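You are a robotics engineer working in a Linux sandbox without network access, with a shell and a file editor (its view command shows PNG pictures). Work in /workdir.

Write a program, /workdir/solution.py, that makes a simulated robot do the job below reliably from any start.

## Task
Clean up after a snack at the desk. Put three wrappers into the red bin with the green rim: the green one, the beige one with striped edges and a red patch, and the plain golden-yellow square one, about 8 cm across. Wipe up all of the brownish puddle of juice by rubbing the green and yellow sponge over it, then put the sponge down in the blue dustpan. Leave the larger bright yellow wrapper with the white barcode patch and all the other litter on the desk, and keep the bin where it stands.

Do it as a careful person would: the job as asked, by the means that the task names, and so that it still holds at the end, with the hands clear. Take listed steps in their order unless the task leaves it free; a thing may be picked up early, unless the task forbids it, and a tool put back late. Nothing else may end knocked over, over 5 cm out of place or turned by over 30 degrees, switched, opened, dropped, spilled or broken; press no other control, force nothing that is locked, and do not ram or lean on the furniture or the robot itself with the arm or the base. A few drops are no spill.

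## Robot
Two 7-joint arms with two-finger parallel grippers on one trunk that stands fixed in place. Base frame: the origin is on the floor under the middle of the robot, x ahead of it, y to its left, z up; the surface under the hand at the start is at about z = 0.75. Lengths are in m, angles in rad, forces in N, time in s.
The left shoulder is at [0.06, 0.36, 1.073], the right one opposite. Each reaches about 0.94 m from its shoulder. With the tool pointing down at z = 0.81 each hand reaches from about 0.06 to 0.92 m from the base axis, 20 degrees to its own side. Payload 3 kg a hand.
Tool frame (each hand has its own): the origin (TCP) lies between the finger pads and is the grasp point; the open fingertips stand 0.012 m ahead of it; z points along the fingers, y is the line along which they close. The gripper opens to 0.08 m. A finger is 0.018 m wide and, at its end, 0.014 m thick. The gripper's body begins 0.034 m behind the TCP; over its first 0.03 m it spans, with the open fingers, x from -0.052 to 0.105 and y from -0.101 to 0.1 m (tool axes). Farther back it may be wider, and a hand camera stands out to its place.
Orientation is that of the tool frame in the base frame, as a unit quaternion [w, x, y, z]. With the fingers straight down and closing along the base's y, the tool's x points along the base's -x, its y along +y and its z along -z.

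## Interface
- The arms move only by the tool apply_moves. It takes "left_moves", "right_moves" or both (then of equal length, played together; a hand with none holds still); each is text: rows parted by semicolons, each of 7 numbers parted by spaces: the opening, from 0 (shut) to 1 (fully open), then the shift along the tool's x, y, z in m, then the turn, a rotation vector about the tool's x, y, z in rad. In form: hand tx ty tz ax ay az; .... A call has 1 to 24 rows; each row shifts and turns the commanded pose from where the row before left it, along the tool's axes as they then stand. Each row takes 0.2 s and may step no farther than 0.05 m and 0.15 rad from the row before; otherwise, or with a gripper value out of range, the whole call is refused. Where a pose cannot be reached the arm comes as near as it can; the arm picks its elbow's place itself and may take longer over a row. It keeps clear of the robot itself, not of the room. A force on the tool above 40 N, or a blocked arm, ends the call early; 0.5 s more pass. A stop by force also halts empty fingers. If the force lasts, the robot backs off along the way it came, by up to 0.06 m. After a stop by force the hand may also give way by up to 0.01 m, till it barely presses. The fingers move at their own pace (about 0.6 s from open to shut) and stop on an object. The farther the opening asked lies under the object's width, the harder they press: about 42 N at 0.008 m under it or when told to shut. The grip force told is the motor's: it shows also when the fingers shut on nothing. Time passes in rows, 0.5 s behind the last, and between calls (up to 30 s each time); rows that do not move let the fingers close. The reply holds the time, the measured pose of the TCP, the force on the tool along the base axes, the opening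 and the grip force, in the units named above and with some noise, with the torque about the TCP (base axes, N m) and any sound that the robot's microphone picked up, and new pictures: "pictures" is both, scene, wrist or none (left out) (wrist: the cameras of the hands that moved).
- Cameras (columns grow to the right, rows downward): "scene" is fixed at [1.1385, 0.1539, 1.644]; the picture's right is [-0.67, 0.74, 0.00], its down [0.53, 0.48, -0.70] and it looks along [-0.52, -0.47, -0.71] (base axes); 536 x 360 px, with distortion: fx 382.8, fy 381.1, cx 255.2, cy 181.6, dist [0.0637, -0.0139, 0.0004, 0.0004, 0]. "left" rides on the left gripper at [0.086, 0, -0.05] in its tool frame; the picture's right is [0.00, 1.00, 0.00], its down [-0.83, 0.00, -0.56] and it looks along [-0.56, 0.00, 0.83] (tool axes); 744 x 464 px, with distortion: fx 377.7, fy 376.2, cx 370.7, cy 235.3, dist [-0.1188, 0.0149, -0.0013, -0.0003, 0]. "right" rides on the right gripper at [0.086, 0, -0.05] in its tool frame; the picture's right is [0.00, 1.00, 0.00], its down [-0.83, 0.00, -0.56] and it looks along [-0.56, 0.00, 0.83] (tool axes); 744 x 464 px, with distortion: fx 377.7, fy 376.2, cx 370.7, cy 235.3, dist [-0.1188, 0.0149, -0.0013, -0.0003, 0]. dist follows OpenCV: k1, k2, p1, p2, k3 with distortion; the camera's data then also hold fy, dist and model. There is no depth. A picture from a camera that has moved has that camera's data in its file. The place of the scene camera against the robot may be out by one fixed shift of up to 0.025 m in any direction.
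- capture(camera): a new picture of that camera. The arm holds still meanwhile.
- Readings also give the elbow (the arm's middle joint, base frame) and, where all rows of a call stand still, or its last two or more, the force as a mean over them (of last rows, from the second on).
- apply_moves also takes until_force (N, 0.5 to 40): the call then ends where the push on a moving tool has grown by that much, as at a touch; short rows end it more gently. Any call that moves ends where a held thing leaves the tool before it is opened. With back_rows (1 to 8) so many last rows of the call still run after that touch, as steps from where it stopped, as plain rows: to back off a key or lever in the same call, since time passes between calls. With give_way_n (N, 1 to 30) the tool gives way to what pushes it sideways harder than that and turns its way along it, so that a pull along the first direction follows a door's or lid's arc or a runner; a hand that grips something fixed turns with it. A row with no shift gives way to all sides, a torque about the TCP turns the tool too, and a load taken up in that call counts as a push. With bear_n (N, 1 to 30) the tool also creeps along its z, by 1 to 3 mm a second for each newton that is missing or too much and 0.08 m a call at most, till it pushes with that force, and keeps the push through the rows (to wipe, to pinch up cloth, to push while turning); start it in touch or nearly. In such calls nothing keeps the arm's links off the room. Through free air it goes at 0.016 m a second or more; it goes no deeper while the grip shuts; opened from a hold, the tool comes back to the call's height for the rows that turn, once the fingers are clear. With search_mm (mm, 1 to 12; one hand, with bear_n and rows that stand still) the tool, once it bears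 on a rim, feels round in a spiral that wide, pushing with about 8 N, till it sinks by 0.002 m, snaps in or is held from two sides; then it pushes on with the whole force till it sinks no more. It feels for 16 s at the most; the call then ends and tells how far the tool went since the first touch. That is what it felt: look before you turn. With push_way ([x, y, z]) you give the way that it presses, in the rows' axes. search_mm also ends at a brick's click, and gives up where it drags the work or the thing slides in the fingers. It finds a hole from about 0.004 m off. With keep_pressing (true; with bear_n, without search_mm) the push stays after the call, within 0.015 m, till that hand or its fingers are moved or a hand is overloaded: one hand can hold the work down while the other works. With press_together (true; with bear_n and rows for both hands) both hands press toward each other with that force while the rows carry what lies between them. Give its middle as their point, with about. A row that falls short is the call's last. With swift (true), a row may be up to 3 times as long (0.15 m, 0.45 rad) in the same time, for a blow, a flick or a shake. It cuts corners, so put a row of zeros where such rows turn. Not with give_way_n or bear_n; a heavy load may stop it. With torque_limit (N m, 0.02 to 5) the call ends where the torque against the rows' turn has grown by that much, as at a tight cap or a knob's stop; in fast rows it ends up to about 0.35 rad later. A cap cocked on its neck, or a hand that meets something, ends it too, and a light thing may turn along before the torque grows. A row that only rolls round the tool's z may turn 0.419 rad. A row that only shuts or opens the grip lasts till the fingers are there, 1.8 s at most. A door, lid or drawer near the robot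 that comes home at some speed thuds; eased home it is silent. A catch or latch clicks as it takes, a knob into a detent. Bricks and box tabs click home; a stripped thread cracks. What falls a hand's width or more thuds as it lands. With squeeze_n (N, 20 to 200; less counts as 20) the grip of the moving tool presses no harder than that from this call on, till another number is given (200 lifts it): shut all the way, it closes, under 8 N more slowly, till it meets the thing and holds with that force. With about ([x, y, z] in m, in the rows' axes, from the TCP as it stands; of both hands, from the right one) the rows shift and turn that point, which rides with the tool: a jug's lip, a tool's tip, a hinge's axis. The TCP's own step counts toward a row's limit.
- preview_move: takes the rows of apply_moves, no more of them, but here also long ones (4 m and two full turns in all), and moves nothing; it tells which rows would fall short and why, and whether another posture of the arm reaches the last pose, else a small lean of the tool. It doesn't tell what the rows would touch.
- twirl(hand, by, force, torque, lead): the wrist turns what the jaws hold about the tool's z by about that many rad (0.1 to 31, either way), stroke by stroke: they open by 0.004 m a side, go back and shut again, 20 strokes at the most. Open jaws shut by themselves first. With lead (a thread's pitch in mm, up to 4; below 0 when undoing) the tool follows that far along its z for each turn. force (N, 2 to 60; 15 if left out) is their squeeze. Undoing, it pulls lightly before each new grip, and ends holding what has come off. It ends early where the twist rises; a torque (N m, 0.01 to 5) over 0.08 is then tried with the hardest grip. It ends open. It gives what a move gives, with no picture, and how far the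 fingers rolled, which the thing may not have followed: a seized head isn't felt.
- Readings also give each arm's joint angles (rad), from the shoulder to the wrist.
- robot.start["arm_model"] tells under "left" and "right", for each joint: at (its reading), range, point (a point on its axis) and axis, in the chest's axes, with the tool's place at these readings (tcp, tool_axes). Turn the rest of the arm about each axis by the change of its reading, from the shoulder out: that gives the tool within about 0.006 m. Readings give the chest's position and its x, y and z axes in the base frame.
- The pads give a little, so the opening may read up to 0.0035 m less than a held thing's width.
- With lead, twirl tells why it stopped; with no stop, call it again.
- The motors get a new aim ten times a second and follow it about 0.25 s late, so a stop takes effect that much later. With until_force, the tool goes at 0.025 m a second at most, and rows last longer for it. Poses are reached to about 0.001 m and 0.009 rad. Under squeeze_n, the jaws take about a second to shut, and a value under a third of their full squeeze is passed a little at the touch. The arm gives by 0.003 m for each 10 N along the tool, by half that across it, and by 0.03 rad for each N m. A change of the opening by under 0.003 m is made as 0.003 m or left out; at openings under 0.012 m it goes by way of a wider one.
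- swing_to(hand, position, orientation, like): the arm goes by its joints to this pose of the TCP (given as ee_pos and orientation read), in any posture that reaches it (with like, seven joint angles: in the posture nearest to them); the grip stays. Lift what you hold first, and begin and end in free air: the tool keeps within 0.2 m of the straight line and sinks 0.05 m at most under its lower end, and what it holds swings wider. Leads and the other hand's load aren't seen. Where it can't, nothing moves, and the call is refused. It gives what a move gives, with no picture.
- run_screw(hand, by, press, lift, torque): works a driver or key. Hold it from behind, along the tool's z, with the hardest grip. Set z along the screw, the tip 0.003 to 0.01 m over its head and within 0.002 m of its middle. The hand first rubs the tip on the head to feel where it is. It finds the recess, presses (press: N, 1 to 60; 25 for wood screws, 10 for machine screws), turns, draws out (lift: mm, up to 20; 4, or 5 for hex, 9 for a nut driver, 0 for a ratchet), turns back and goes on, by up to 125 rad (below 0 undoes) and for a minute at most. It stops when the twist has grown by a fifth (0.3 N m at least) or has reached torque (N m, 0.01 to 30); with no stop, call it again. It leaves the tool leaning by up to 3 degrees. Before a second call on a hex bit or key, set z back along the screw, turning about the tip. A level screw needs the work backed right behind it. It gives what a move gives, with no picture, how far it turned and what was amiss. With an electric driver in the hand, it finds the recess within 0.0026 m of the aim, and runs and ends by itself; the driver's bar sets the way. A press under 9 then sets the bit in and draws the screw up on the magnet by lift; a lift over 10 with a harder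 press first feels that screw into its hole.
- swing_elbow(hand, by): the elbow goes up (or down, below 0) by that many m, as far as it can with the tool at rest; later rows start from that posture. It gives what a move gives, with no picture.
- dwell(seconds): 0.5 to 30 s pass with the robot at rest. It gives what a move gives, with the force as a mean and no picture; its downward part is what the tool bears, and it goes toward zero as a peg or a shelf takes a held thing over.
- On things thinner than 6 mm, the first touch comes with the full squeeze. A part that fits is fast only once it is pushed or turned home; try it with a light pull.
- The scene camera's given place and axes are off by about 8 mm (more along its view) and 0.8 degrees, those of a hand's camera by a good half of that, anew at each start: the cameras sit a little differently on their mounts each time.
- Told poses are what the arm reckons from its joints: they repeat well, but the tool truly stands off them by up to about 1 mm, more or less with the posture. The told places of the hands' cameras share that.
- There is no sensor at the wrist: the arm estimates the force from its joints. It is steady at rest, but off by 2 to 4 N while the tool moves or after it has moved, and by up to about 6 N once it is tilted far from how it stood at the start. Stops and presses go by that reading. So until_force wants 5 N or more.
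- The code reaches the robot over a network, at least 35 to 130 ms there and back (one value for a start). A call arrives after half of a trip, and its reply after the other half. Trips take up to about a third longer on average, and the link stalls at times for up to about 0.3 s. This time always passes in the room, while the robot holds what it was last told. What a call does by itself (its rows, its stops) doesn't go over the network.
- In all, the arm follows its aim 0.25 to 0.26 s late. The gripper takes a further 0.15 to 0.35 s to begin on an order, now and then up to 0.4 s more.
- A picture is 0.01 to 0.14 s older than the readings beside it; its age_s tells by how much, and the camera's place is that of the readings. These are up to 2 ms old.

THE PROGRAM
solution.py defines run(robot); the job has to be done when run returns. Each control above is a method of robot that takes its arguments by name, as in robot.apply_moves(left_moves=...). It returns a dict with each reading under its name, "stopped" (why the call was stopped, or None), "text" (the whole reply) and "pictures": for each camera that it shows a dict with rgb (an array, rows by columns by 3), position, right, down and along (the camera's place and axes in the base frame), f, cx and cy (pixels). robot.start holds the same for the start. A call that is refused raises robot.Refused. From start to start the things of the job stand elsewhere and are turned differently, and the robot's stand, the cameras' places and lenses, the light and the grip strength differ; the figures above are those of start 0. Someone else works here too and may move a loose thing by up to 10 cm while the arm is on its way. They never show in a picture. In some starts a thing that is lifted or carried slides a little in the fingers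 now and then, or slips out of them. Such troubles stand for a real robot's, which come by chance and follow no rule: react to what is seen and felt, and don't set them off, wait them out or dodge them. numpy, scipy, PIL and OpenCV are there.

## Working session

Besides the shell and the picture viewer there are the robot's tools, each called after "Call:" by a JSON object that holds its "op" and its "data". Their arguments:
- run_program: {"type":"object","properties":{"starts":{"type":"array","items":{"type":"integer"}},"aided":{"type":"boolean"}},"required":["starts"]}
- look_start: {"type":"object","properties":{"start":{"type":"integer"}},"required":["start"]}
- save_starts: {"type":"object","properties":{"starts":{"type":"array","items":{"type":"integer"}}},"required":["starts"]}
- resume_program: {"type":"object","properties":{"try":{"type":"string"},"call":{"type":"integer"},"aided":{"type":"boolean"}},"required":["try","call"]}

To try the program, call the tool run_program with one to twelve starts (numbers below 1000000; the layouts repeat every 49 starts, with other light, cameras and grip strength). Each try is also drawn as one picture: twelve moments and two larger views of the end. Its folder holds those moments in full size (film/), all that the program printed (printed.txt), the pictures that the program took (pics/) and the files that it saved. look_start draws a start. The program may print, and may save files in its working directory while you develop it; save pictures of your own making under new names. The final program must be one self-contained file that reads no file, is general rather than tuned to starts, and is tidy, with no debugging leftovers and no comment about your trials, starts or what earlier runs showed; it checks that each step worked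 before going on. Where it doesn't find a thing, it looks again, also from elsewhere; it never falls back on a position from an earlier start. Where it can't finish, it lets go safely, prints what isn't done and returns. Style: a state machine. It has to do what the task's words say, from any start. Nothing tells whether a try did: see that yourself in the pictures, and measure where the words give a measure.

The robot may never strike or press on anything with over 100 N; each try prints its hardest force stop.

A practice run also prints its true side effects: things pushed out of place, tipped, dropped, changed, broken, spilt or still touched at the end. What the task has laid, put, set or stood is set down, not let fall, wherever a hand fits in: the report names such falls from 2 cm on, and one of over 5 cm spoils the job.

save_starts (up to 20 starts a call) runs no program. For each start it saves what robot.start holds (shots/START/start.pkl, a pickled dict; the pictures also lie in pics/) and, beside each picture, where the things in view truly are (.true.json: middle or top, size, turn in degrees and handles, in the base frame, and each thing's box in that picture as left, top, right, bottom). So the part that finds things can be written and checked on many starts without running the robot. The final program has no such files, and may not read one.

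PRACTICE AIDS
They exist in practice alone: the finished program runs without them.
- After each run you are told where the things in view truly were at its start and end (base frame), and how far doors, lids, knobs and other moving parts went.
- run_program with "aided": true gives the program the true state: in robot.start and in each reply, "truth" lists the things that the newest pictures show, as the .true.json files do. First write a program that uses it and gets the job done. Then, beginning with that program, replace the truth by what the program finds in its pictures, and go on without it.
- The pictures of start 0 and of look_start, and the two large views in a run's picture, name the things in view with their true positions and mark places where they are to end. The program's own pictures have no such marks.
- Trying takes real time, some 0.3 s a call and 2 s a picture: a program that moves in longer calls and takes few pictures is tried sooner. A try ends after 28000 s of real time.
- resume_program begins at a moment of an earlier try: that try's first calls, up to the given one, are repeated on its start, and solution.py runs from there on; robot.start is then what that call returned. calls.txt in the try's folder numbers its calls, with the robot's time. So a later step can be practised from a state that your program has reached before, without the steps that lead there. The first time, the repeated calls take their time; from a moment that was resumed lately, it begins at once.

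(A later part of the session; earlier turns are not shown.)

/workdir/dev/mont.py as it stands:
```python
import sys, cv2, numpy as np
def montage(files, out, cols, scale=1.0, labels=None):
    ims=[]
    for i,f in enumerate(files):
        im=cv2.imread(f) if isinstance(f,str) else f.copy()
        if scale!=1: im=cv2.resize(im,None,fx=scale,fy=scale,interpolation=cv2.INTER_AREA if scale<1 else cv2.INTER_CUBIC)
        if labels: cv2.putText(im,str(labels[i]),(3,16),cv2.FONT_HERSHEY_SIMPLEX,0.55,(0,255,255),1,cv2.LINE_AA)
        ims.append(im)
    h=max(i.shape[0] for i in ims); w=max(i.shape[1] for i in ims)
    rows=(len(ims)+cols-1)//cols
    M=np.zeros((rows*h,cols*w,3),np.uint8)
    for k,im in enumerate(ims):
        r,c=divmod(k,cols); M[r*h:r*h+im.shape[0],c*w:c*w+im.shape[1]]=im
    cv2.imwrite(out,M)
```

```bash
cd /workdir; python3 - <<'EOF'
import json,pickle,os,numpy as np
for s in sorted(map(int,os.listdir('shots'))):
    T={}
    for c in ('scene','left','right'):
        for t in json.load(open(f'shots/{s}/pics/000_{c}.true.json'))['things']: T[t['name']]=t
    d=pickle.load(open(f'shots/{s}/start.pkl','rb'))
    if s>=40 or s==6: print(s,' '.join(f"{n.split()[0] if n!='desk dustpan' else 'pan'}({T[n]['centre'][0]:.2f},{T[n]['centre'][1]:.2f},{T[n].get('yaw',0):.0f})" for n in sorted(T) if 'green' not in n), np.round(d['left_ee_pos'],2),np.round(d['right_ee_pos'],2))
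    if s in (1,34): 
        for n in T: print('   ',T[n])
EOF
```

```text
    {'name': 'toffee wrapper', 'centre': [0.271, -0.08, 0.757], 'size': [0.073, 0.083, 0.014], 'yaw': 16.0, 'tilt': 0, 'foot_top_z': [0.75, 0.764]}
    {'name': 'red bin', 'centre': [0.68, -0.25, 0.849], 'size': [0.217, 0.217, 0.198], 'yaw': -90.0, 'tilt': 0, 'foot_top_z': [0.75, 0.948], 'box': [416, 185, 582, 367]}
    {'name': 'pea snack wrapper', 'centre': [0.482, -0.065, 0.755], 'size': [0.086, 0.068, 0.011], 'yaw': 86.0, 'tilt': 0, 'foot_top_z': [0.75, 0.761], 'box': [581, 87, 654, 141]}
    {'name': 'cake wrapper', 'centre': [0.659, 0.016, 0.754], 'size': [0.128, 0.089, 0.009], 'yaw': 88.0, 'tilt': 0, 'foot_top_z': [0.75, 0.759], 'box': [584, 197, 665, 242]}
    {'name': 'sponge', 'centre': [0.509, -0.197, 0.766], 'corners': [[0.551, -0.231, 0.767], [0.525, -0.146, 0.779], [0.467, -0.163, 0.767], [0.493, -0.249, 0.753]], 'top_z': 0.782, 'box': [490, 99, 570, 168]}
    {'name': 'desk dustpan', 'centre': [0.84, -0.544, 0.778], 'size': [0.246, 0.17, 0.055], 'yaw': -114.0, 'tilt': 0, 'foot_top_z': [0.75, 0.805], 'handles': [[0.808, -0.617, 0.793]], 'box': [226, 266, 378, 352]}
    {'name': 'green bin ring', 'centre': [0.68, -0.25, 0.938], 'size': [0.223, 0.223, 0.028], 'yaw': -90.0, 'tilt': 0, 'foot_top_z': [0.924, 0.952], 'box': [412, 236, 595, 378]}
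    {'name': 'wafer wrapper', 'centre': [0.42, -0.393, 0.756], 'size': [0.128, 0.086, 0.013], 'yaw': -39.0, 'tilt': 0, 'foot_top_z': [0.75, 0.763], 'box': [328, -6, 448, 115]}
6 cake(0.92,0.25,-158) pan(0.96,-0.27,-89) pea(0.76,0.30,36) red(0.93,0.05,-90) sponge(0.72,0.12,0) toffee(0.63,0.32,-129) [0.55 0.36 1.24] [ 0.63 -0.21  1.22]
    {'name': 'toffee wrapper', 'centre': [0.282, -0.093, 0.757], 'size': [0.073, 0.083, 0.014], 'yaw': -54.0, 'tilt': 0, 'foot_top_z': [0.75, 0.764]}
    {'name': 'red bin', 'centre': [0.698, -0.262, 0.849], 'size': [0.217, 0.217, 0.198], 'yaw': -119.0, 'tilt': 0, 'foot_top_z': [0.75, 0.948], 'box': [399, 174, 579, 374]}
    {'name': 'pea snack wrapper', 'centre': [0.434, -0.02, 0.755], 'size': [0.086, 0.068, 0.011], 'yaw': 19.0, 'tilt': 0, 'foot_top_z': [0.75, 0.761], 'box': [641, 1, 707, 84]}
    {'name': 'cake wrapper', 'centre': [0.674, -0.005, 0.754], 'size': [0.128, 0.089, 0.009], 'yaw': 33.0, 'tilt': 0, 'foot_top_z': [0.75, 0.759], 'box': [586, 164, 654, 250]}
    {'name': 'sponge', 'centre': [0.414, -0.121, 0.766], 'corners': [[0.463, -0.098, 0.753], [0.374, -0.085, 0.767], [0.365, -0.144, 0.753], [0.454, -0.157, 0.753]], 'top_z': 0.782, 'box': [562, -25, 667, 75]}
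    {'name': 'desk dustpan', 'centre': [0.708, -0.567, 0.778], 'size': [0.246, 0.17, 0.055], 'yaw': -178.0, 'tilt': 0, 'foot_top_z': [0.75, 0.805], 'handles': [[0.628, -0.57, 0.793]], 'box': [187, 166, 320, 294]}
    {'name': 'green bin ring', 'centre': [0.698, -0.262, 0.938], 'size': [0.223, 0.223, 0.028], 'yaw': -119.0, 'tilt': 0, 'foot_top_z': [0.924, 0.952], 'box': [388, 226, 593, 385]}
    {'name': 'pink star cap', 'centre': [0.928, -0.084, 0.994], 'size': [0.068, 0.034, 0.08], 'yaw': -90.0, 'tilt': 0, 'foot_top_z': [0.953, 1.034], 'box': [567, 441, 595, 475]}
    {'name': 'wafer wrapper', 'centre': [0.42, -0.393, 0.756], 'size': [0.128, 0.086, 0.013], 'yaw': -39.0, 'tilt': 0, 'foot_top_z': [0.75, 0.763], 'box': [306, -33, 439, 82]}
    {'name': 'cupcake lid', 'centre': [0.927, -0.084, 0.87], 'size': [0.12, 0.122, 0.209], 'yaw': -90.0, 'tilt': 0, 'foot_top_z': [0.766, 0.975], 'box': [530, 372, 591, 441]}
40 cake(0.73,-0.00,-142) pan(0.87,-0.53,-144) pea(0.59,-0.07,171) red(0.73,-0.25,-90) sponge(0.53,-0.22,0) toffee(0.46,0.01,-97) wafer(0.47,-0.39,-39) [0.56 0.05 1.25] [ 0.49 -0.35  1.19]
41 cake(0.84,-0.02,-114) pan(0.79,-0.63,173) pea(0.53,-0.01,160) red(0.78,-0.25,-90) sponge(0.57,-0.15,0) toffee(0.38,-0.07,133) [0.57 0.06 1.26] [ 0.46 -0.36  1.21]
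42 cake(0.81,0.01,-45) pan(0.85,-0.53,-162) pea(0.66,0.01,-174) red(0.76,-0.28,88) sponge(0.56,-0.14,0) toffee(0.34,-0.03,118) [0.56 0.04 1.27] [ 0.44 -0.38  1.24]
43 cake(0.70,0.02,-20) pan(0.77,-0.54,0) pea(0.50,0.00,-159) pink(0.93,-0.08,-90) red(0.72,-0.25,-174) sponge(0.50,-0.14,0) toffee(0.24,-0.10,112) wafer(0.42,-0.39,-39) [0.57 0.01 1.2 ] [ 0.48 -0.38  1.19]
44 cake(0.74,0.01,-13) pan(0.76,-0.56,-39) pea(0.60,-0.01,15) red(0.73,-0.25,-90) sponge(0.53,-0.16,0) toffee(0.41,-0.07,-45) wafer(0.47,-0.39,-39) [0.54 0.04 1.27] [ 0.49 -0.42  1.19]
45 cake(0.75,-0.00,-166) pan(0.72,-0.61,178) pea(0.55,-0.07,37) red(0.68,-0.25,-90) sponge(0.50,-0.20,0) toffee(0.41,-0.06,19) wafer(0.42,-0.39,-39) [0.56 0.05 1.24] [ 0.4  -0.41  1.19]
46 cake(0.69,0.00,-9) pan(0.81,-0.58,-165) pea(0.52,-0.06,-147) red(0.78,-0.24,97) sponge(0.57,-0.22,0) toffee(0.34,-0.09,102) wafer(0.47,-0.39,-39) [0.57 0.07 1.23] [ 0.41 -0.38  1.2 ]
47 cake(0.66,-0.06,104) pan(0.76,-0.51,98) pea(0.53,-0.03,14) red(0.73,-0.25,-90) sponge(0.51,-0.19,0) toffee(0.29,-0.14,-44) [ 0.49 -0.02  1.27] [ 0.44 -0.45  1.23]
48 cake(0.83,-0.02,72) pan(0.85,-0.53,-90) pea(0.47,0.02,143) red(0.80,-0.27,9) sponge(0.58,-0.17,0) toffee(0.41,-0.10,168) wafer(0.52,-0.39,-39) [0.54 0.03 1.24] [ 0.43 -0.29  1.17]
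49 cake(0.79,-0.05,105) pan(0.79,-0.57,128) pea(0.55,-0.06,21) red(0.77,-0.29,-87) sponge(0.56,-0.18,0) toffee(0.42,-0.12,123) [0.59 0.   1.22] [ 0.4  -0.34  1.24]
53 cake(0.70,-0.07,170) pan(0.86,-0.53,56) pea(0.52,-0.06,-134) red(0.73,-0.25,-90) sponge(0.54,-0.19,0) toffee(0.30,-0.10,31) [0.56 0.01 1.23] [ 0.5  -0.43  1.26]
55 cake(0.92,0.25,-158) pan(0.96,-0.27,-89) pea(0.76,0.30,36) red(0.93,0.05,-90) sponge(0.72,0.12,0) toffee(0.63,0.32,-129) wafer(0.67,-0.09,-39) [0.52 0.27 1.23] [ 0.62 -0.19  1.17]
60 cake(0.74,-0.01,149) pan(0.71,-0.51,-86) pea(0.55,-0.04,129) red(0.68,-0.25,-90) sponge(0.50,-0.18,0) toffee(0.31,0.03,12) [0.33 0.04 1.17] [ 0.49 -0.36  1.24]
70 cake(0.88,-0.07,180) pan(0.85,-0.56,25) pea(0.60,-0.05,-132) red(0.83,-0.26,86) sponge(0.60,-0.21,0) toffee(0.43,0.03,64) [0.54 0.09 1.2 ] [ 0.5  -0.34  1.23]
80 cake(0.73,0.01,-136) pan(0.75,-0.54,-13) pea(0.56,-0.04,29) red(0.68,-0.25,-90) sponge(0.50,-0.21,0) toffee(0.32,-0.01,-126) [ 0.51 -0.01  1.22] [ 0.5  -0.4   1.25]
90 cake(0.84,-0.02,-114) pan(0.79,-0.63,173) pea(0.53,-0.01,160) red(0.78,-0.25,-90) sponge(0.57,-0.15,0) toffee(0.38,-0.07,133) [0.48 0.01 1.18] [ 0.43 -0.39  1.2 ]
100 cake(0.81,-0.04,106) pan(0.83,-0.58,155) pea(0.66,-0.08,14) red(0.77,-0.28,-1) sponge(0.56,-0.21,0) toffee(0.35,-0.10,33) [0.58 0.09 1.23] [ 0.49 -0.42  1.2 ]
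104 cake(0.92,0.25,-158) pan(0.96,-0.27,-89) pea(0.76,0.30,36) red(0.93,0.05,-90) sponge(0.72,0.12,0) toffee(0.63,0.32,-129) [0.5  0.32 1.18] [ 0.65 -0.2   1.22]
110 cake(0.81,0.00,-159) pan(0.81,-0.58,-95) pea(0.60,0.02,-157) red(0.71,-0.24,-166) sponge(0.51,-0.14,0) toffee(0.47,-0.01,42) wafer(0.47,-0.39,-39) [0.56 0.05 1.27] [ 0.44 -0.36  1.17]
120 cake(0.86,0.01,-101) pan(0.88,-0.56,110) pea(0.73,-0.01,-40) red(0.79,-0.23,-113) sponge(0.57,-0.22,0) toffee(0.47,-0.09,77) [0.56 0.05 1.26] [ 0.4  -0.34  1.23]
```

```bash
cd /workdir; cat > dev/lib0.py <<'EOF'
import json, math, pickle
import numpy as np, cv2
from scipy.spatial.transform import Rotation as Rot

DOWN = np.diag([-1.0, 1.0, -1.0])
def rz(a): return Rot.from_rotvec([0,0,a]).as_matrix()
def orient(yaw, lean=0.0, lean_dir=0.0):
    ax = np.array([np.sin(lean_dir), -np.cos(lean_dir), 0.0])
    return Rot.from_rotvec(ax*lean).as_matrix() @ rz(yaw) @ DOWN
def q2m(q): return Rot.from_quat([q[1],q[2],q[3],q[0]]).as_matrix()
def m2q(R):
    x,y,z,w = Rot.from_matrix(R).as_quat(); return [float(w),float(x),float(y),float(z)]
class H:
    def __init__(s, robot, side):
        s.r=robot; s.side=side; s.last=robot.start; s.g=s.last[side+'_gripper_width']/0.08
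        s.g=min(1.0,s.g)
    def pose(s): return np.array(s.last[s.side+'_ee_pos']), q2m(s.last[s.side+'_orientation'])
    def send(s, rows, **kw):
        txt='; '.join(' '.join(f'{v:.5f}' for v in r) for r in rows)
        kw.setdefault('pictures','none')
        s.last=s.r.apply_moves(**{s.side+'_moves':txt}, **kw); return s.last
    def rows(s, p1, R1, step=0.04, turn=0.12, g=None):
        p0,R0=s.pose(); g=s.g if g is None else g
        rv=Rot.from_matrix(R0.T@R1).as_rotvec()
        n=max(1,int(np.ceil(max(np.linalg.norm(p1-p0)/step, np.linalg.norm(rv)/turn))))
        out=[]; R=R0
        for i in range(n):
            out.append([g,*(R.T@(p1-p0)/n),*(rv/n)]); R=R@Rot.from_rotvec(rv/n).as_matrix()
        return out
    def go(s, p1, R1=None, step=0.04, g=None, **kw):
        if g is not None: s.g=g
        R1=s.pose()[1] if R1 is None else R1
        rows=s.rows(np.array(p1,float),R1,step)
        for i in range(0,len(rows),24):
            r=s.send(rows[i:i+24],**kw)
            if r['stopped']: break
        return r
    def grip(s,g,n=4,**kw):
        s.g=g; return s.send([[g,0,0,0,0,0,0]]*n,**kw)
    def show(s,tag=''):
        l=s.last; k=s.side
        print(tag,'t=%.1f'%l['time'],'p',l[k+'_ee_pos'],'F',l[k+'_ft_force'],'w',l[k+'_gripper_width'],'gf',l[k+'_grasp_force'],'q',l[k+'_joint angles'],'STOP' if l['stopped'] else '',l['stopped'] or '', [x for x in l['text'].split('\n') if 'sound' in x])
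def truth(rep):
    t=rep['truth']
    if isinstance(t,dict) and 'things' in t: t=t['things']
    return {x['name']:x for x in t}
def campose(target, dist, yaw, tilt):
    """tool pose so that the camera looks at target from dist, tilt from the vertical"""
    R=orient(yaw, tilt-np.arcsin(0.5628), yaw)
    along=R@np.array([-0.5628,0,0.8266])
    c=np.array(target)-along*dist
    return c-R@np.array([0.086,0,-0.05]), R
EOF
cat > dev/e1.py <<'EOF'
def run(robot):
    print(type(robot.start['truth']), str(robot.start['truth'])[:600])
    print([m for m in dir(robot) if not m.startswith('_')])
    T=truth(robot.start)
    h=H(robot,'right'); l=H(robot,'left')
    l.go([0.35,0.35,1.2]); l.show('left park')
    h.last=l.last
    p,R=campose([0.55,-0.22,0.75],0.55,0,0.15); r=h.go(p,R); h.show('survey'); print(r['text'])
    c=robot.capture(camera='right'); print(c.keys(), c['text'])
    for n in ['toffee wrapper','pea snack wrapper','sponge']:
        p,R=campose(T[n]['centre'],0.2,0.3,0.3); h.go(p+[0,0,0.1],R); h.go(p,R); h.show(n); robot.capture(camera='right')
        p,R=campose(T[n]['centre'],0.17,0.3,0.9); h.go(p,R); h.show(n); robot.capture(camera='right')
        h.go(p+[0,0,0.15],R)
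    p,R=campose([0.42,-0.25,0.75],0.2,0,0.2); h.go(p,R); h.show('puddle'); robot.capture(camera='right')
    h.go([0.5,-0.25,1.15],DOWN)
    p,R=campose(T['cake wrapper']['centre'],0.33,0.4,0.55); h.go(p+[0,0,0.1],R); h.go(p,R); h.show('cake'); robot.capture(camera='right')
    h.go(p+[0,0,0.15],R)
    p,R=campose(T['red bin']['centre'],0.36,0,0.2); h.go(p,R); h.show('bin'); robot.capture(camera='right')
    p,R=campose(T['desk dustpan']['centre'],0.33,-0.3,0.4); h.go(p+[0,0,0.1],R); h.go(p,R); h.show('pan'); robot.capture(camera='right')
    robot.capture(camera='scene')
EOF
cat dev/lib0.py dev/e1.py > solution.py
```

```text
(no output)
```

Call:
{"op": "run_program", "data": {"starts": [0], "aided": true}}

```text
start 0: the program ran to its end; ended at 42 s after 34 calls; force stops 0; side effects: sponge was laid on the spill, not wiped over it; picture: runs/005_start0/film.png
truly, at the start (base frame, m): toffee wrapper middle [0.423, -0.122, 0.757], turned 123.0 degrees; red bin middle [0.771, -0.288, 0.849], turned -87.0 degrees; pea snack wrapper middle [0.553, -0.055, 0.755], turned 21.0 degrees; cake wrapper middle [0.794, -0.048, 0.754], turned 105.0 degrees; sponge middle [0.555, -0.18, 0.766]; desk dustpan middle [0.788, -0.571, 0.778], turned 128.0 degrees
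truly, at the end (base frame, m): toffee wrapper middle [0.423, -0.122, 0.757], turned 123.0 degrees; red bin middle [0.771, -0.288, 0.849], turned -87.0 degrees; pea snack wrapper middle [0.553, -0.055, 0.755], turned 21.0 degrees; cake wrapper middle [0.794, -0.048, 0.754], turned 105.0 degrees; sponge middle [0.555, -0.18, 0.766]; desk dustpan middle [0.788, -0.571, 0.778], turned 128.0 degrees; green bin ring middle [0.771, -0.288, 0.938], turned -87.0 degrees; wafer wrapper middle [0.47, -0.443, 0.756], turned -39.0 degrees; dented plastic cup middle [0.705, -0.866, 0.789], turned -90.0 degrees
 p [0.3497, 0.3506, 1.2004] F [-0.2, -1.1, 0.2] w 0.08 gf 0.1 q [0.365, -0.888, -0.218, 2.471, -0.166, 1.546, 0.23]   []
survey t=4.4 p [0.5227, -0.2194, 1.2112] F [-0.2, -1.9, 0.6] w 0.08 gf 0.1 q [0.012, 0.059, 0.241, 1.593, 0.099, 1.922, 0.272]   []
time: 4.4
left_ee_pos: [0.3492, 0.3502, 1.2007]
left_orientation: [0.0, 0.0, 1.0, 0.0]
left_ft_force: [0.6, 0.3, 0.0]
left_wrist_torque: [-0.01, 0.03, 0.0]
left_gripper_width: 0.08
left_grasp_force: 0.1
left_joint angles: [0.365, -0.887, -0.216, 2.47, -0.168, 1.546, 0.232]
left_elbow: [-0.115, 0.4461, 1.3348]
right_ee_pos: [0.5227, -0.2194, 1.2112]
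right_orientation: [-0.221, 0.001, 0.975, -0.001]
right_ft_force: [-0.2, -1.9, 0.6]
right_wrist_torque: [0.01, 0.16, 0.02]
right_gripper_width: 0.08
right_grasp_force: 0.1
right_joint angles: [0.012, 0.059, 0.241, 1.593, 0.099, 1.922, 0.272]
right_elbow: [0.1592, -0.339, 1.384]
right joints allow a turn about the tool's z of: [1.745, -3.84]
chest position: [-0.0003, -0.0004, 1.073]
chest axes: [[1.0, 0.0001, 0.0002], [-0.0001, 1.0, 0.0002], [-0.0002, -0.0002, 1.0]]
dict_keys(['stopped', 'text', 'taken', 'truth', 'pictures']) taken
toffee wrapper t=7.7 p [0.4317, -0.1195, 0.8755] F [-0.6, -1.5, 1.1] w 0.08 gf 0.0 q [0.176, 0.18, 0.374, 2.382, 0.009, 0.876, 0.246]   []
toffee wrapper t=9.7 p [0.3878, -0.1329, 0.8399] F [-1.0, -2.2, 0.2] w 0.08 gf 0.0 q [0.438, 0.119, -0.037, 2.721, -1.372, 0.021, 1.471]   []
pea snack wrapper t=14.3 p [0.5619, -0.0511, 0.8735] F [-0.3, 1.0, 0.8] w 0.08 gf 0.0 q [0.784, 0.546, -0.279, 1.808, 0.232, 1.107, 0.084]   []
pea snack wrapper t=15.9 p [0.5184, -0.066, 0.8377] F [1.0, -1.2, -1.3] w 0.08 gf 0.1 q [0.942, 0.379, -0.319, 2.419, 0.182, 0.08, 0.19]   []
sponge t=20.6 p [0.5634, -0.1778, 0.8838] F [0.8, -0.2, 1.7] w 0.08 gf 0.0 q [0.956, 0.464, -0.648, 2.019, 0.316, 1.073, -0.173]   []
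sponge t=22.5 p [0.5204, -0.191, 0.8499] F [0.8, -1.0, -0.7] w 0.08 gf 0.1 q [0.841, 0.258, -0.358, 2.566, 0.689, 0.047, -0.482]   []
puddle t=26.2 p [0.4402, -0.2488, 0.866] F [1.8, 0.0, 4.0] w 0.08 gf 0.1 q [1.232, 0.234, -0.967, 2.456, 0.347, 0.979, -0.019]   []
cake t=33.3 p [0.7123, -0.0825, 0.9809] F [2.5, 0.6, 0.3] w 0.08 gf 0.0 q [0.939, 0.754, -0.754, 1.389, 0.513, 1.25, -0.265]   []
bin t=36.8 p [0.7389, -0.2093, 1.1241] F [-0.1, -2.3, 1.4] w 0.08 gf 0.1 q [0.363, 0.99, -0.618, 0.417, 0.525, 2.065, -0.033]   []
pan t=41.6 p [0.7372, -0.5551, 1.0161] F [0.3, -2.0, -0.4] w 0.08 gf 0.1 q [0.178, 0.84, -0.775, 1.122, 0.517, 1.573, -0.211]   []
```

```bash
cd /workdir; ls -R runs/005_start0; cat runs/005_start0/calls.txt | head -20; head -c 900 runs/005_start0/printed.txt; python3 - <<'EOF'
import sys,glob; sys.path.insert(0,'dev')
from mont import *
f=sorted(glob.glob('runs/005_start0/pics/*right.png'))
print(f)
montage(f[1:7],'view/a.png',2,1)
montage(f[7:],'view/b.png',2,1)
EOF
```

```text
runs/005_start0:
calls.txt
film
film.png
pics
printed.txt
solution.py

runs/005_start0/film:
00_0s.png
01_6s.png
02_6s.png
03_13s.png
04_19s.png
05_26s.png
06_26s.png
07_31s.png
08_37s.png
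09_42s.png
10_42s.png
11_42s.png

runs/005_start0/pics:
000_left.json
000_left.png
000_right.json
000_right.png
000_scene.json
000_scene.png
003_right.json
003_right.png
007_right.json
007_right.png
009_right.json
009_right.png
014_right.json
014_right.png
016_right.json
016_right.png
021_right.json
021_right.png
023_right.json
023_right.png
027_right.json
027_right.png
032_right.json
032_right.png
036_right.json
036_right.png
039_right.json
039_right.png
040_scene.json
040_scene.png
1 2.4 s apply_moves
2 4.4 s apply_moves
3 4.5 s capture
4 6.5 s apply_moves
5 7.7 s apply_moves
6 7.7 s capture
7 9.7 s apply_moves
8 9.8 s capture
9 11.3 s apply_moves
10 13.1 s apply_moves
11 14.3 s apply_moves
12 14.4 s capture
13 15.9 s apply_moves
14 16.0 s capture
15 17.4 s apply_moves
16 19.2 s apply_moves
17 20.6 s apply_moves
18 20.6 s capture
19 22.5 s apply_moves
20 22.6 s capture
<class 'list'> [{'name': 'toffee wrapper', 'centre': [0.423, -0.122, 0.757], 'size': [0.073, 0.083, 0.014], 'yaw': 123.0, 'tilt': 0, 'foot_top_z': [0.75, 0.764]}, {'name': 'red bin', 'centre': [0.771, -0.288, 0.849], 'size': [0.217, 0.217, 0.198], 'yaw': -87.0, 'tilt': 0, 'foot_top_z': [0.75, 0.948]}, {'name': 'pea snack wrapper', 'centre': [0.553, -0.055, 0.755], 'size': [0.086, 0.068, 0.011], 'yaw': 21.0, 'tilt': 0, 'foot_top_z': [0.75, 0.761]}, {'name': 'cake wrapper', 'centre': [0.794, -0.048, 0.754], 'size': [0.128, 0.089, 0.009], 'yaw': 105.0, 'tilt': 0, 'foot_top_z': [0.75, 0.759]}, {'name': 'sponge',
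['Refused', 'start']
left park t=2.4 p [0.3497, 0.3506, 1.2004] F [-0.2, -1.1, 0.2] w 0.08 gf 0.1 q [0.365, -0.888, -0.218, 2.471, -0.166, 1.546, 0.23]   []
survey t=4.4 p [0.5227, -0.2194, 1.2112] F [-0.2, -1.9, 0.6] w 0.08 gf 0.1 q [0.012, 0.059, 0.241, 1.593, 0.099, 1.922, 0.272] ['runs/005_start0/pics/000_right.png', 'runs/005_start0/pics/003_right.png', 'runs/005_start0/pics/007_right.png', 'runs/005_start0/pics/009_right.png', 'runs/005_start0/pics/014_right.png', 'runs/005_start0/pics/016_right.png', 'runs/005_start0/pics/021_right.png', 'runs/005_start0/pics/023_right.png', 'runs/005_start0/pics/027_right.png', 'runs/005_start0/pics/032_right.png', 'runs/005_start0/pics/036_right.png', 'runs/005_start0/pics/039_right.png']
```

View /workdir/view/a.png

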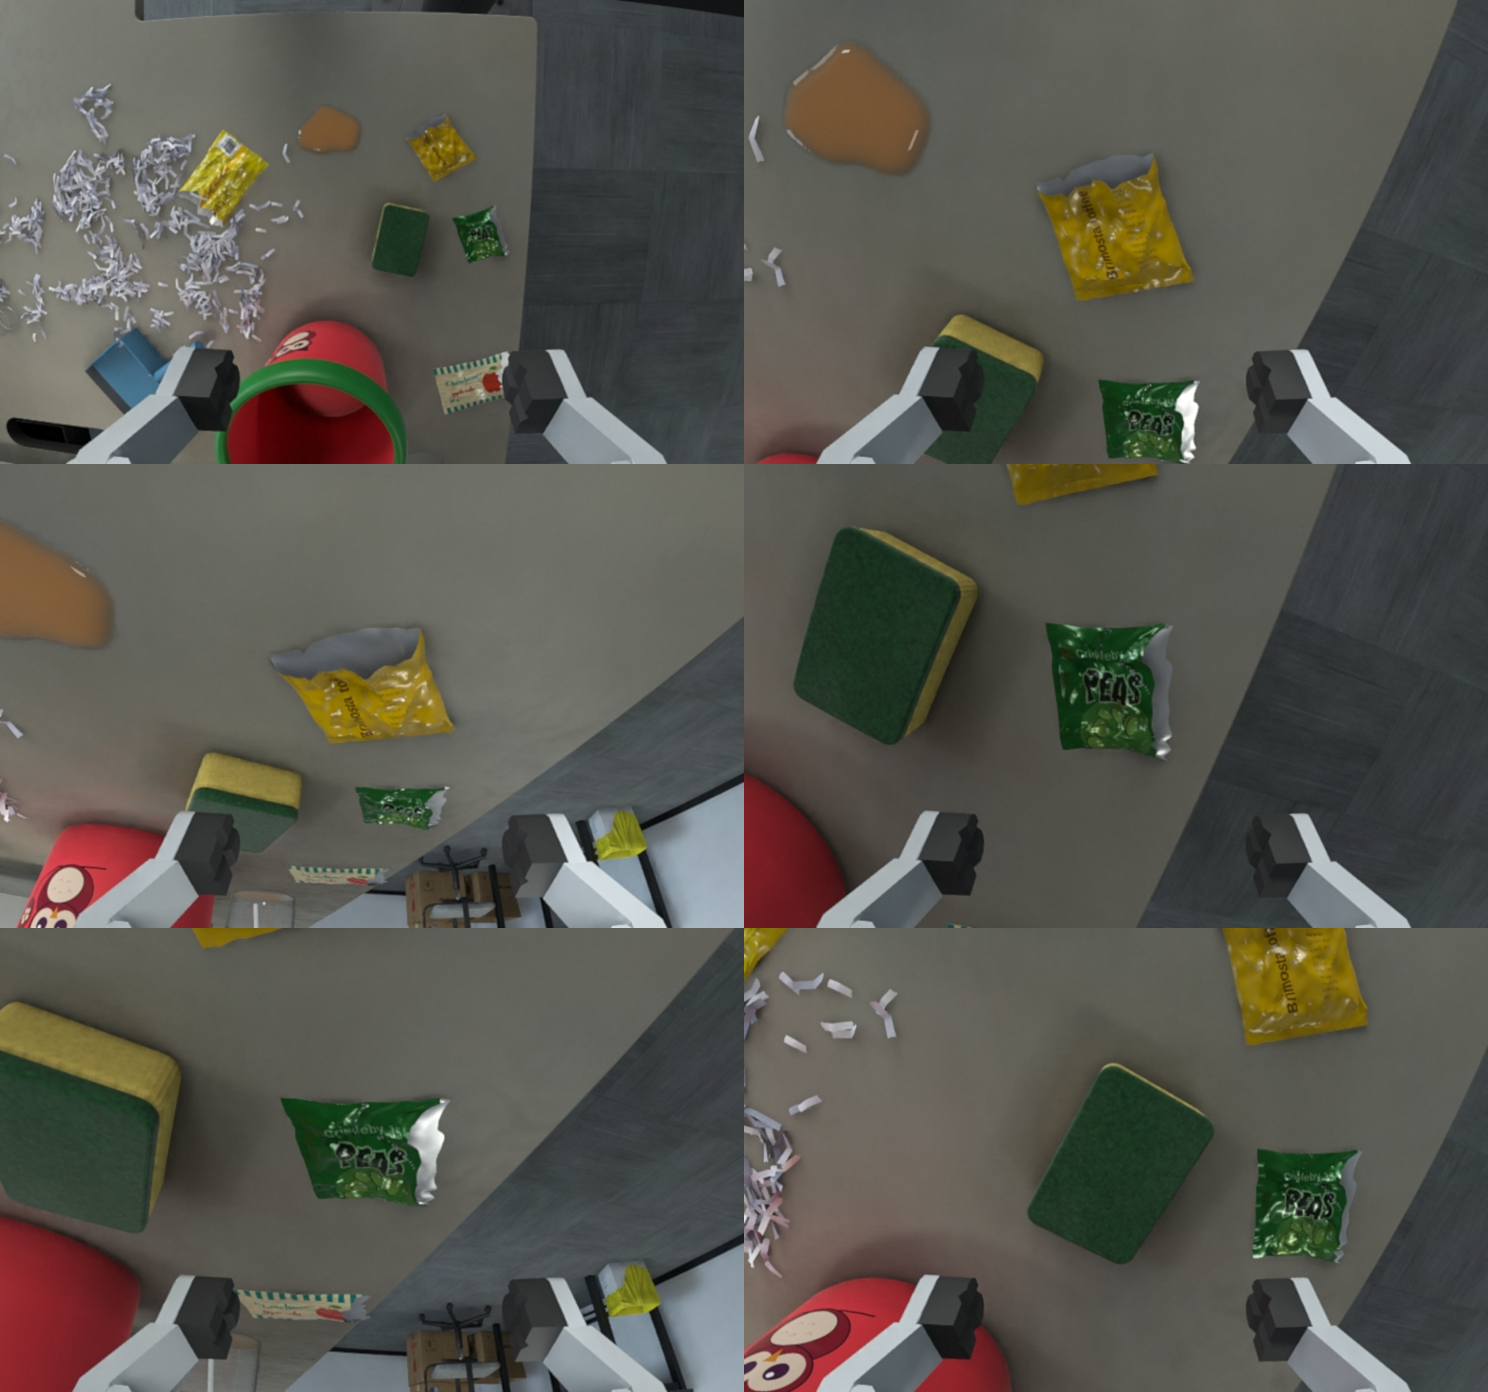

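View /workdir/view/b.png

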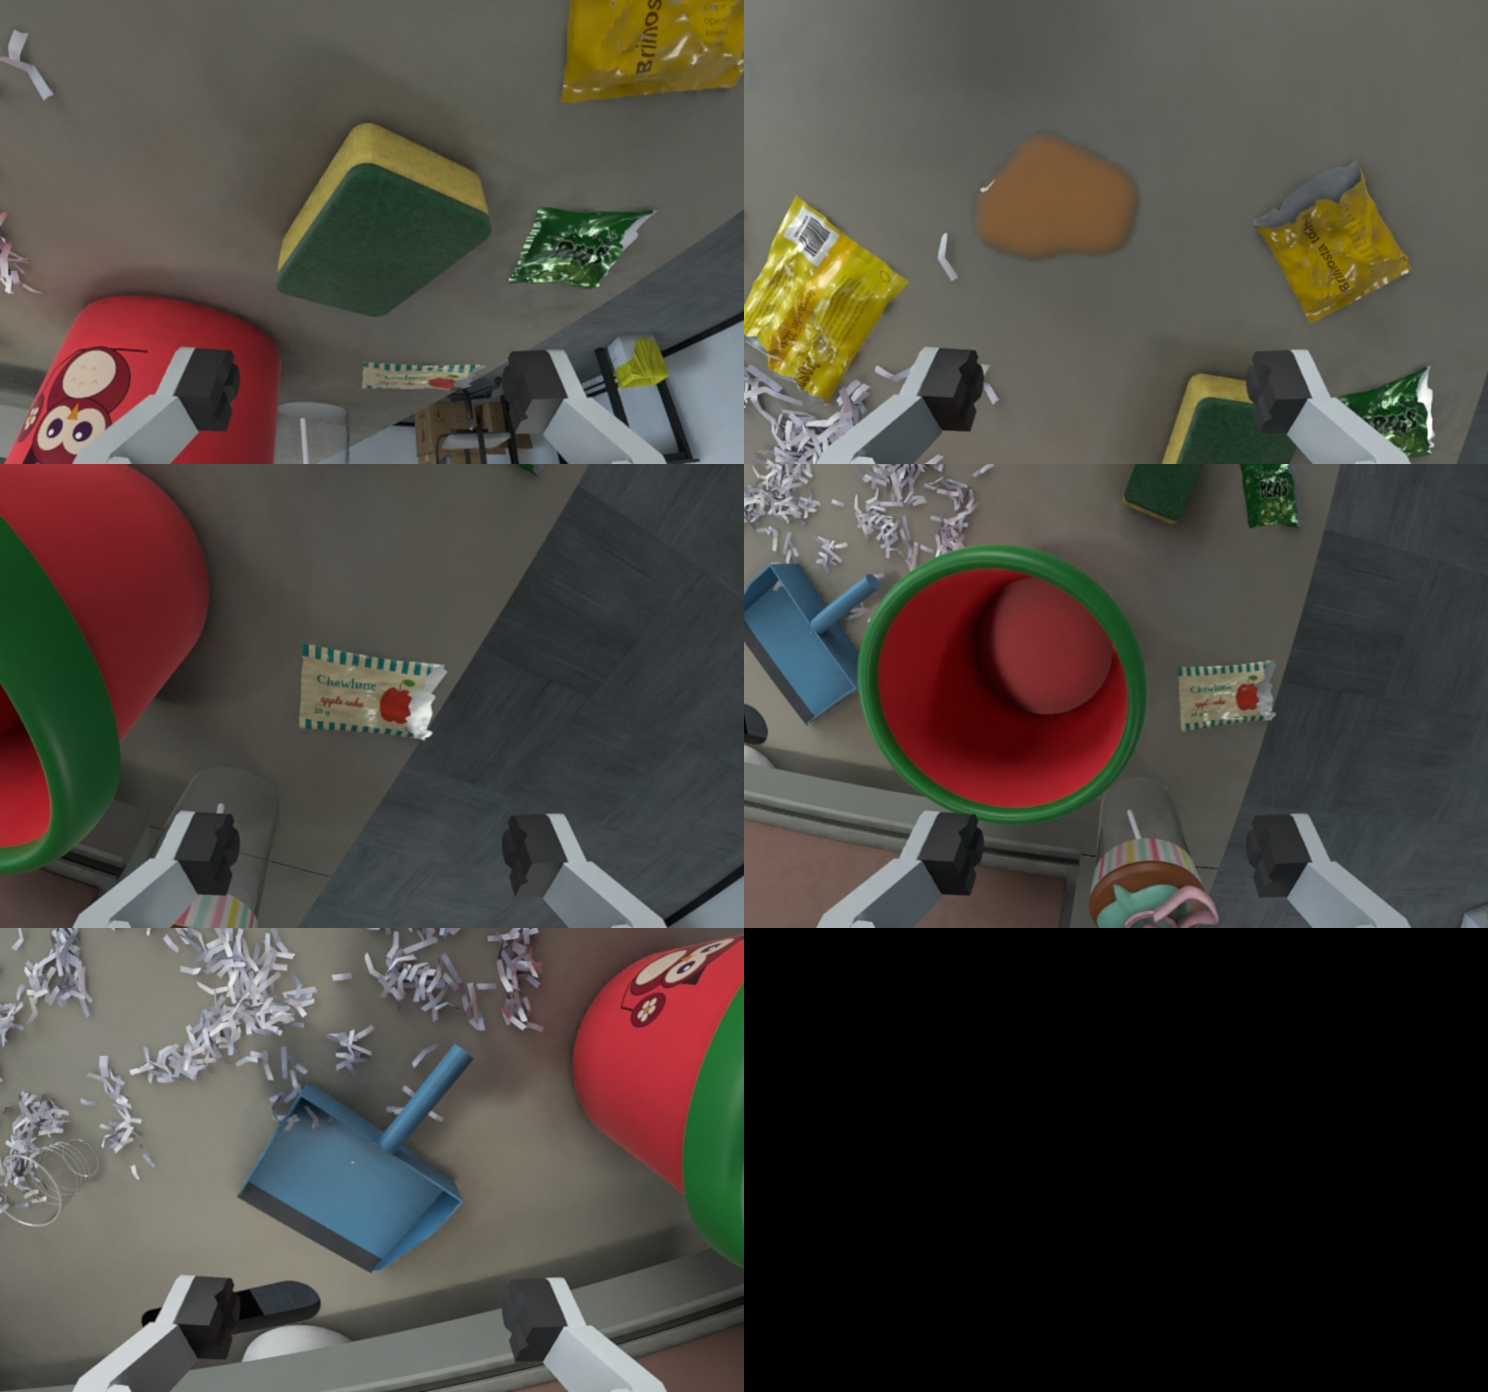

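View /workdir/runs/005_start0/film.png

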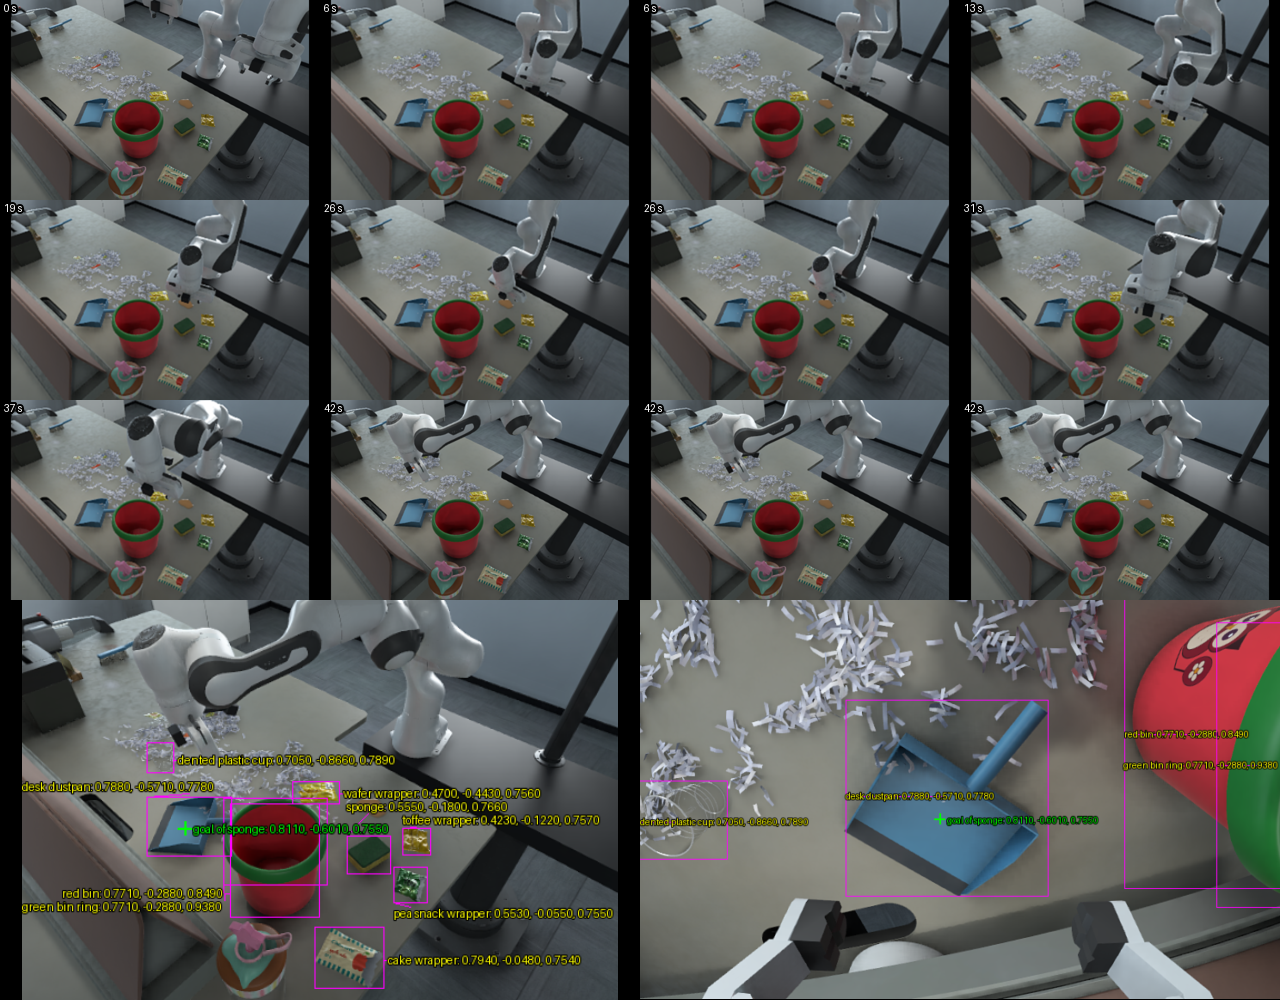

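```bash
cd /workdir; cat > dev/cam.py <<'EOF'
import json, cv2, numpy as np
def load(path):
    d=json.load(open(path.replace('.png','.json'))); d['rgb']=cv2.imread(path)[:,:,::-1].copy(); return d
def project(c,P):
    d=np.asarray(P,float)-np.array(c['position'])
    z=d@np.array(c['along']); z=np.where(z>1e-3,z,1e-3)
    x=d@np.array(c['right'])/z; y=d@np.array(c['down'])/z
    k1,k2,p1,p2,k3=c['dist']; r2=np.minimum(x*x+y*y,4); k=1+k1*r2+k2*r2*r2+k3*r2**3
    xd=x*k+2*p1*x*y+p2*(r2+2*x*x); yd=y*k+p1*(r2+2*y*y)+2*p2*x*y
    return np.stack([c['cx']+c['f']*xd,c['cy']+c['fy']*yd],-1)
def patch(c,ctr,yaw,z,half=0.08,res=0.0004,grid=True):
    a=np.arange(-half,half,res); U,V=np.meshgrid(a,-a)
    P=np.stack([ctr[0]+U*np.cos(yaw)-V*np.sin(yaw),ctr[1]+U*np.sin(yaw)+V*np.cos(yaw),np.full_like(U,z)],-1)
    uv=project(c,P).astype(np.float32)
    im=cv2.remap(c['rgb'],uv[...,0],uv[...,1],cv2.INTER_CUBIC)[:,:,::-1].copy()
    if grid:
        n=len(a)
        for g in np.arange(-half,half,0.01):
            for h in np.arange(-half,half,0.01):
                cv2.circle(im,(int(round((g+half)/res)),int(round((h+half)/res))),1 if abs(g)+abs(h)>1e-6 else 3,(255,0,255),-1)
    return im
EOF
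python3 - <<'EOF'
import sys; sys.path.insert(0,'dev')
from mont import *; from cam import *
P='runs/005_start0/pics/%03d_right.png'
r=np.radians
ims=[patch(load(P%7),[0.423,-0.122],r(123),0.755),patch(load(P%14),[0.553,-0.055],r(21),0.755),patch(load(P%32),[0.794,-0.048],r(105),0.754),patch(load(P%21),[0.555,-0.18],r(-12),0.782),
patch(load(P%39),[0.788,-0.571],r(128),0.752,0.16,0.0008),patch(load(P%39),[0.788,-0.571],r(128),0.80,0.16,0.0008),patch(load(P%36),[0.771,-0.288],0,0.948,0.16,0.0008),patch(load(P%27),[0.41,-0.26],0,0.75)]
montage(ims,'view/a.png',4)
EOF
```

```text
(no output)
```

View /workdir/view/a.png

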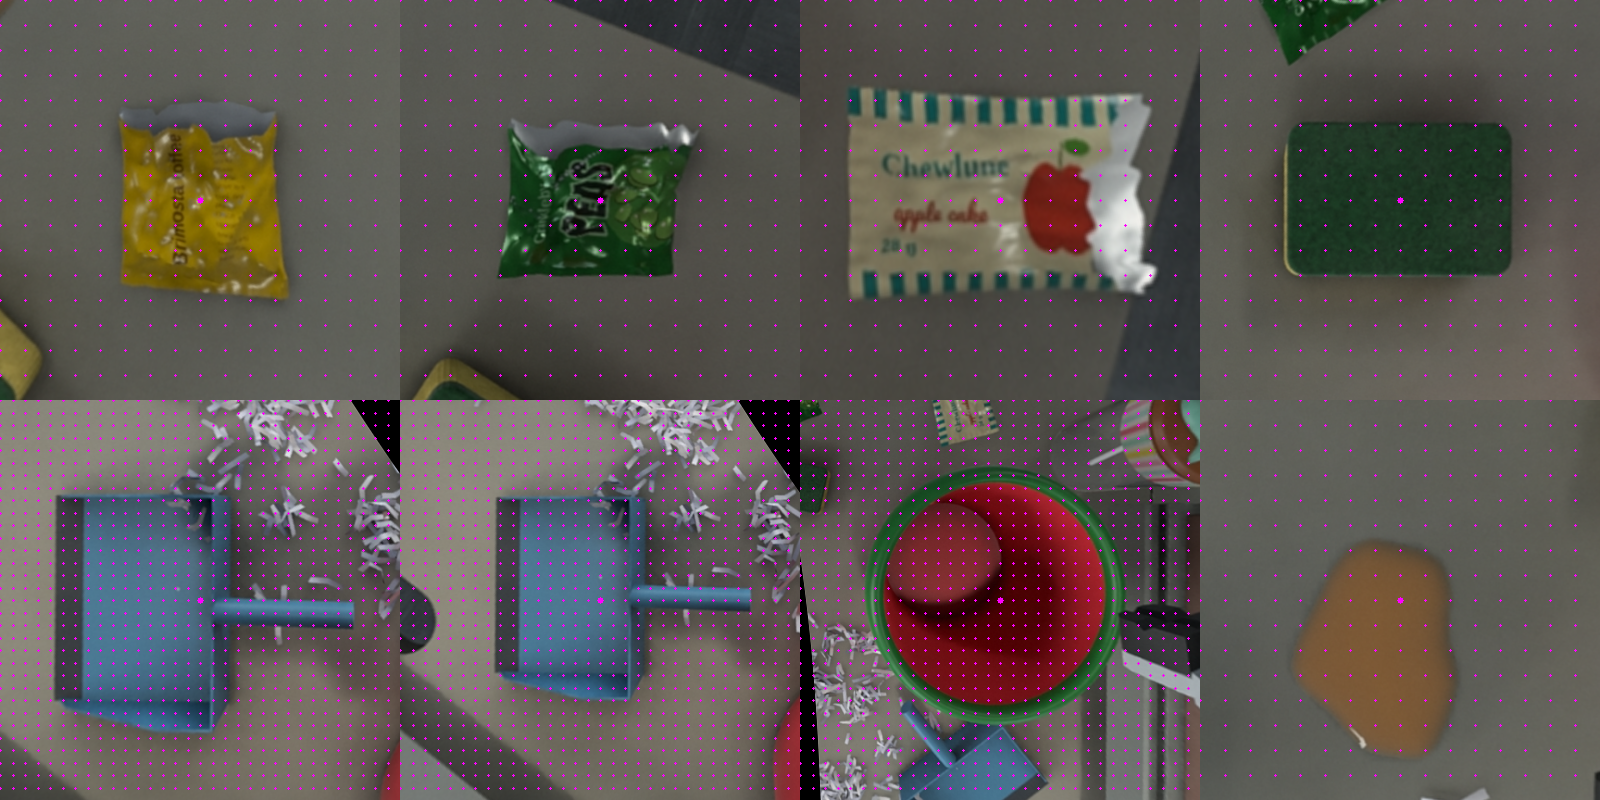

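```bash
cd /workdir; cat > dev/e2.py <<'EOF'
def run(robot):
    T=truth(robot.start)
    h=H(robot,'right'); l=H(robot,'left')
    l.go([0.35,0.35,1.2]); h.last=l.last
    p,R=campose([0.55,-0.22,0.75],0.55,0,0.15); r=h.go(p,R); T.update(truth(robot.capture(camera='right')))
    B=np.array(T['red bin']['centre'])
    for n,off in [('pea snack wrapper',0),('cake wrapper',0),('toffee wrapper',90)]:
        c=np.array(T[n]['centre']); yaw=np.radians((T[n]['yaw']+off+80)%180-80)
        print(n,c,np.degrees(yaw))
        R=orient(yaw)
        h.go([c[0],c[1],1.05],R,g=1.0); r=h.go([c[0],c[1],0.85],R,pictures='wrist'); h.show('above')
        c=np.array(truth(r)[n]['centre']); print(c)
        h.go([c[0],c[1],0.78],R,pictures='wrist'); h.show('near')
        h.go([c[0],c[1],0.755],R,step=0.004,until_force=6,pictures='wrist'); h.show('touch')
        p,_=h.pose(); h.go([c[0],c[1],max(p[2],0.7625)],R); h.show('up')
        for g in (0.8,0.6,0.3,0):
            r=h.grip(g,3,squeeze_n=20,pictures='wrist'); h.show('grip %.1f'%g); print(truth(r).get(n))
        r=h.go([c[0],c[1],0.85],R,step=0.02,pictures='both'); h.show('lift');  print(truth(r).get(n))
        h.go([c[0],c[1],1.05],R); h.show('high')
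        h.go([B[0]-0.01,B[1],1.05],orient(0)); h.show('overbin')
        r=h.go([B[0]-0.01,B[1],0.94],orient(0),step=0.02,pictures='both'); h.show('inbin')
        r=h.grip(1,6,pictures='both'); h.show('open');  print(truth(r).get(n))
        h.go([B[0]-0.01,B[1],1.05],orient(0),pictures='wrist')
EOF
cat dev/lib0.py dev/e2.py > solution.py
```

```text
(no output)
```

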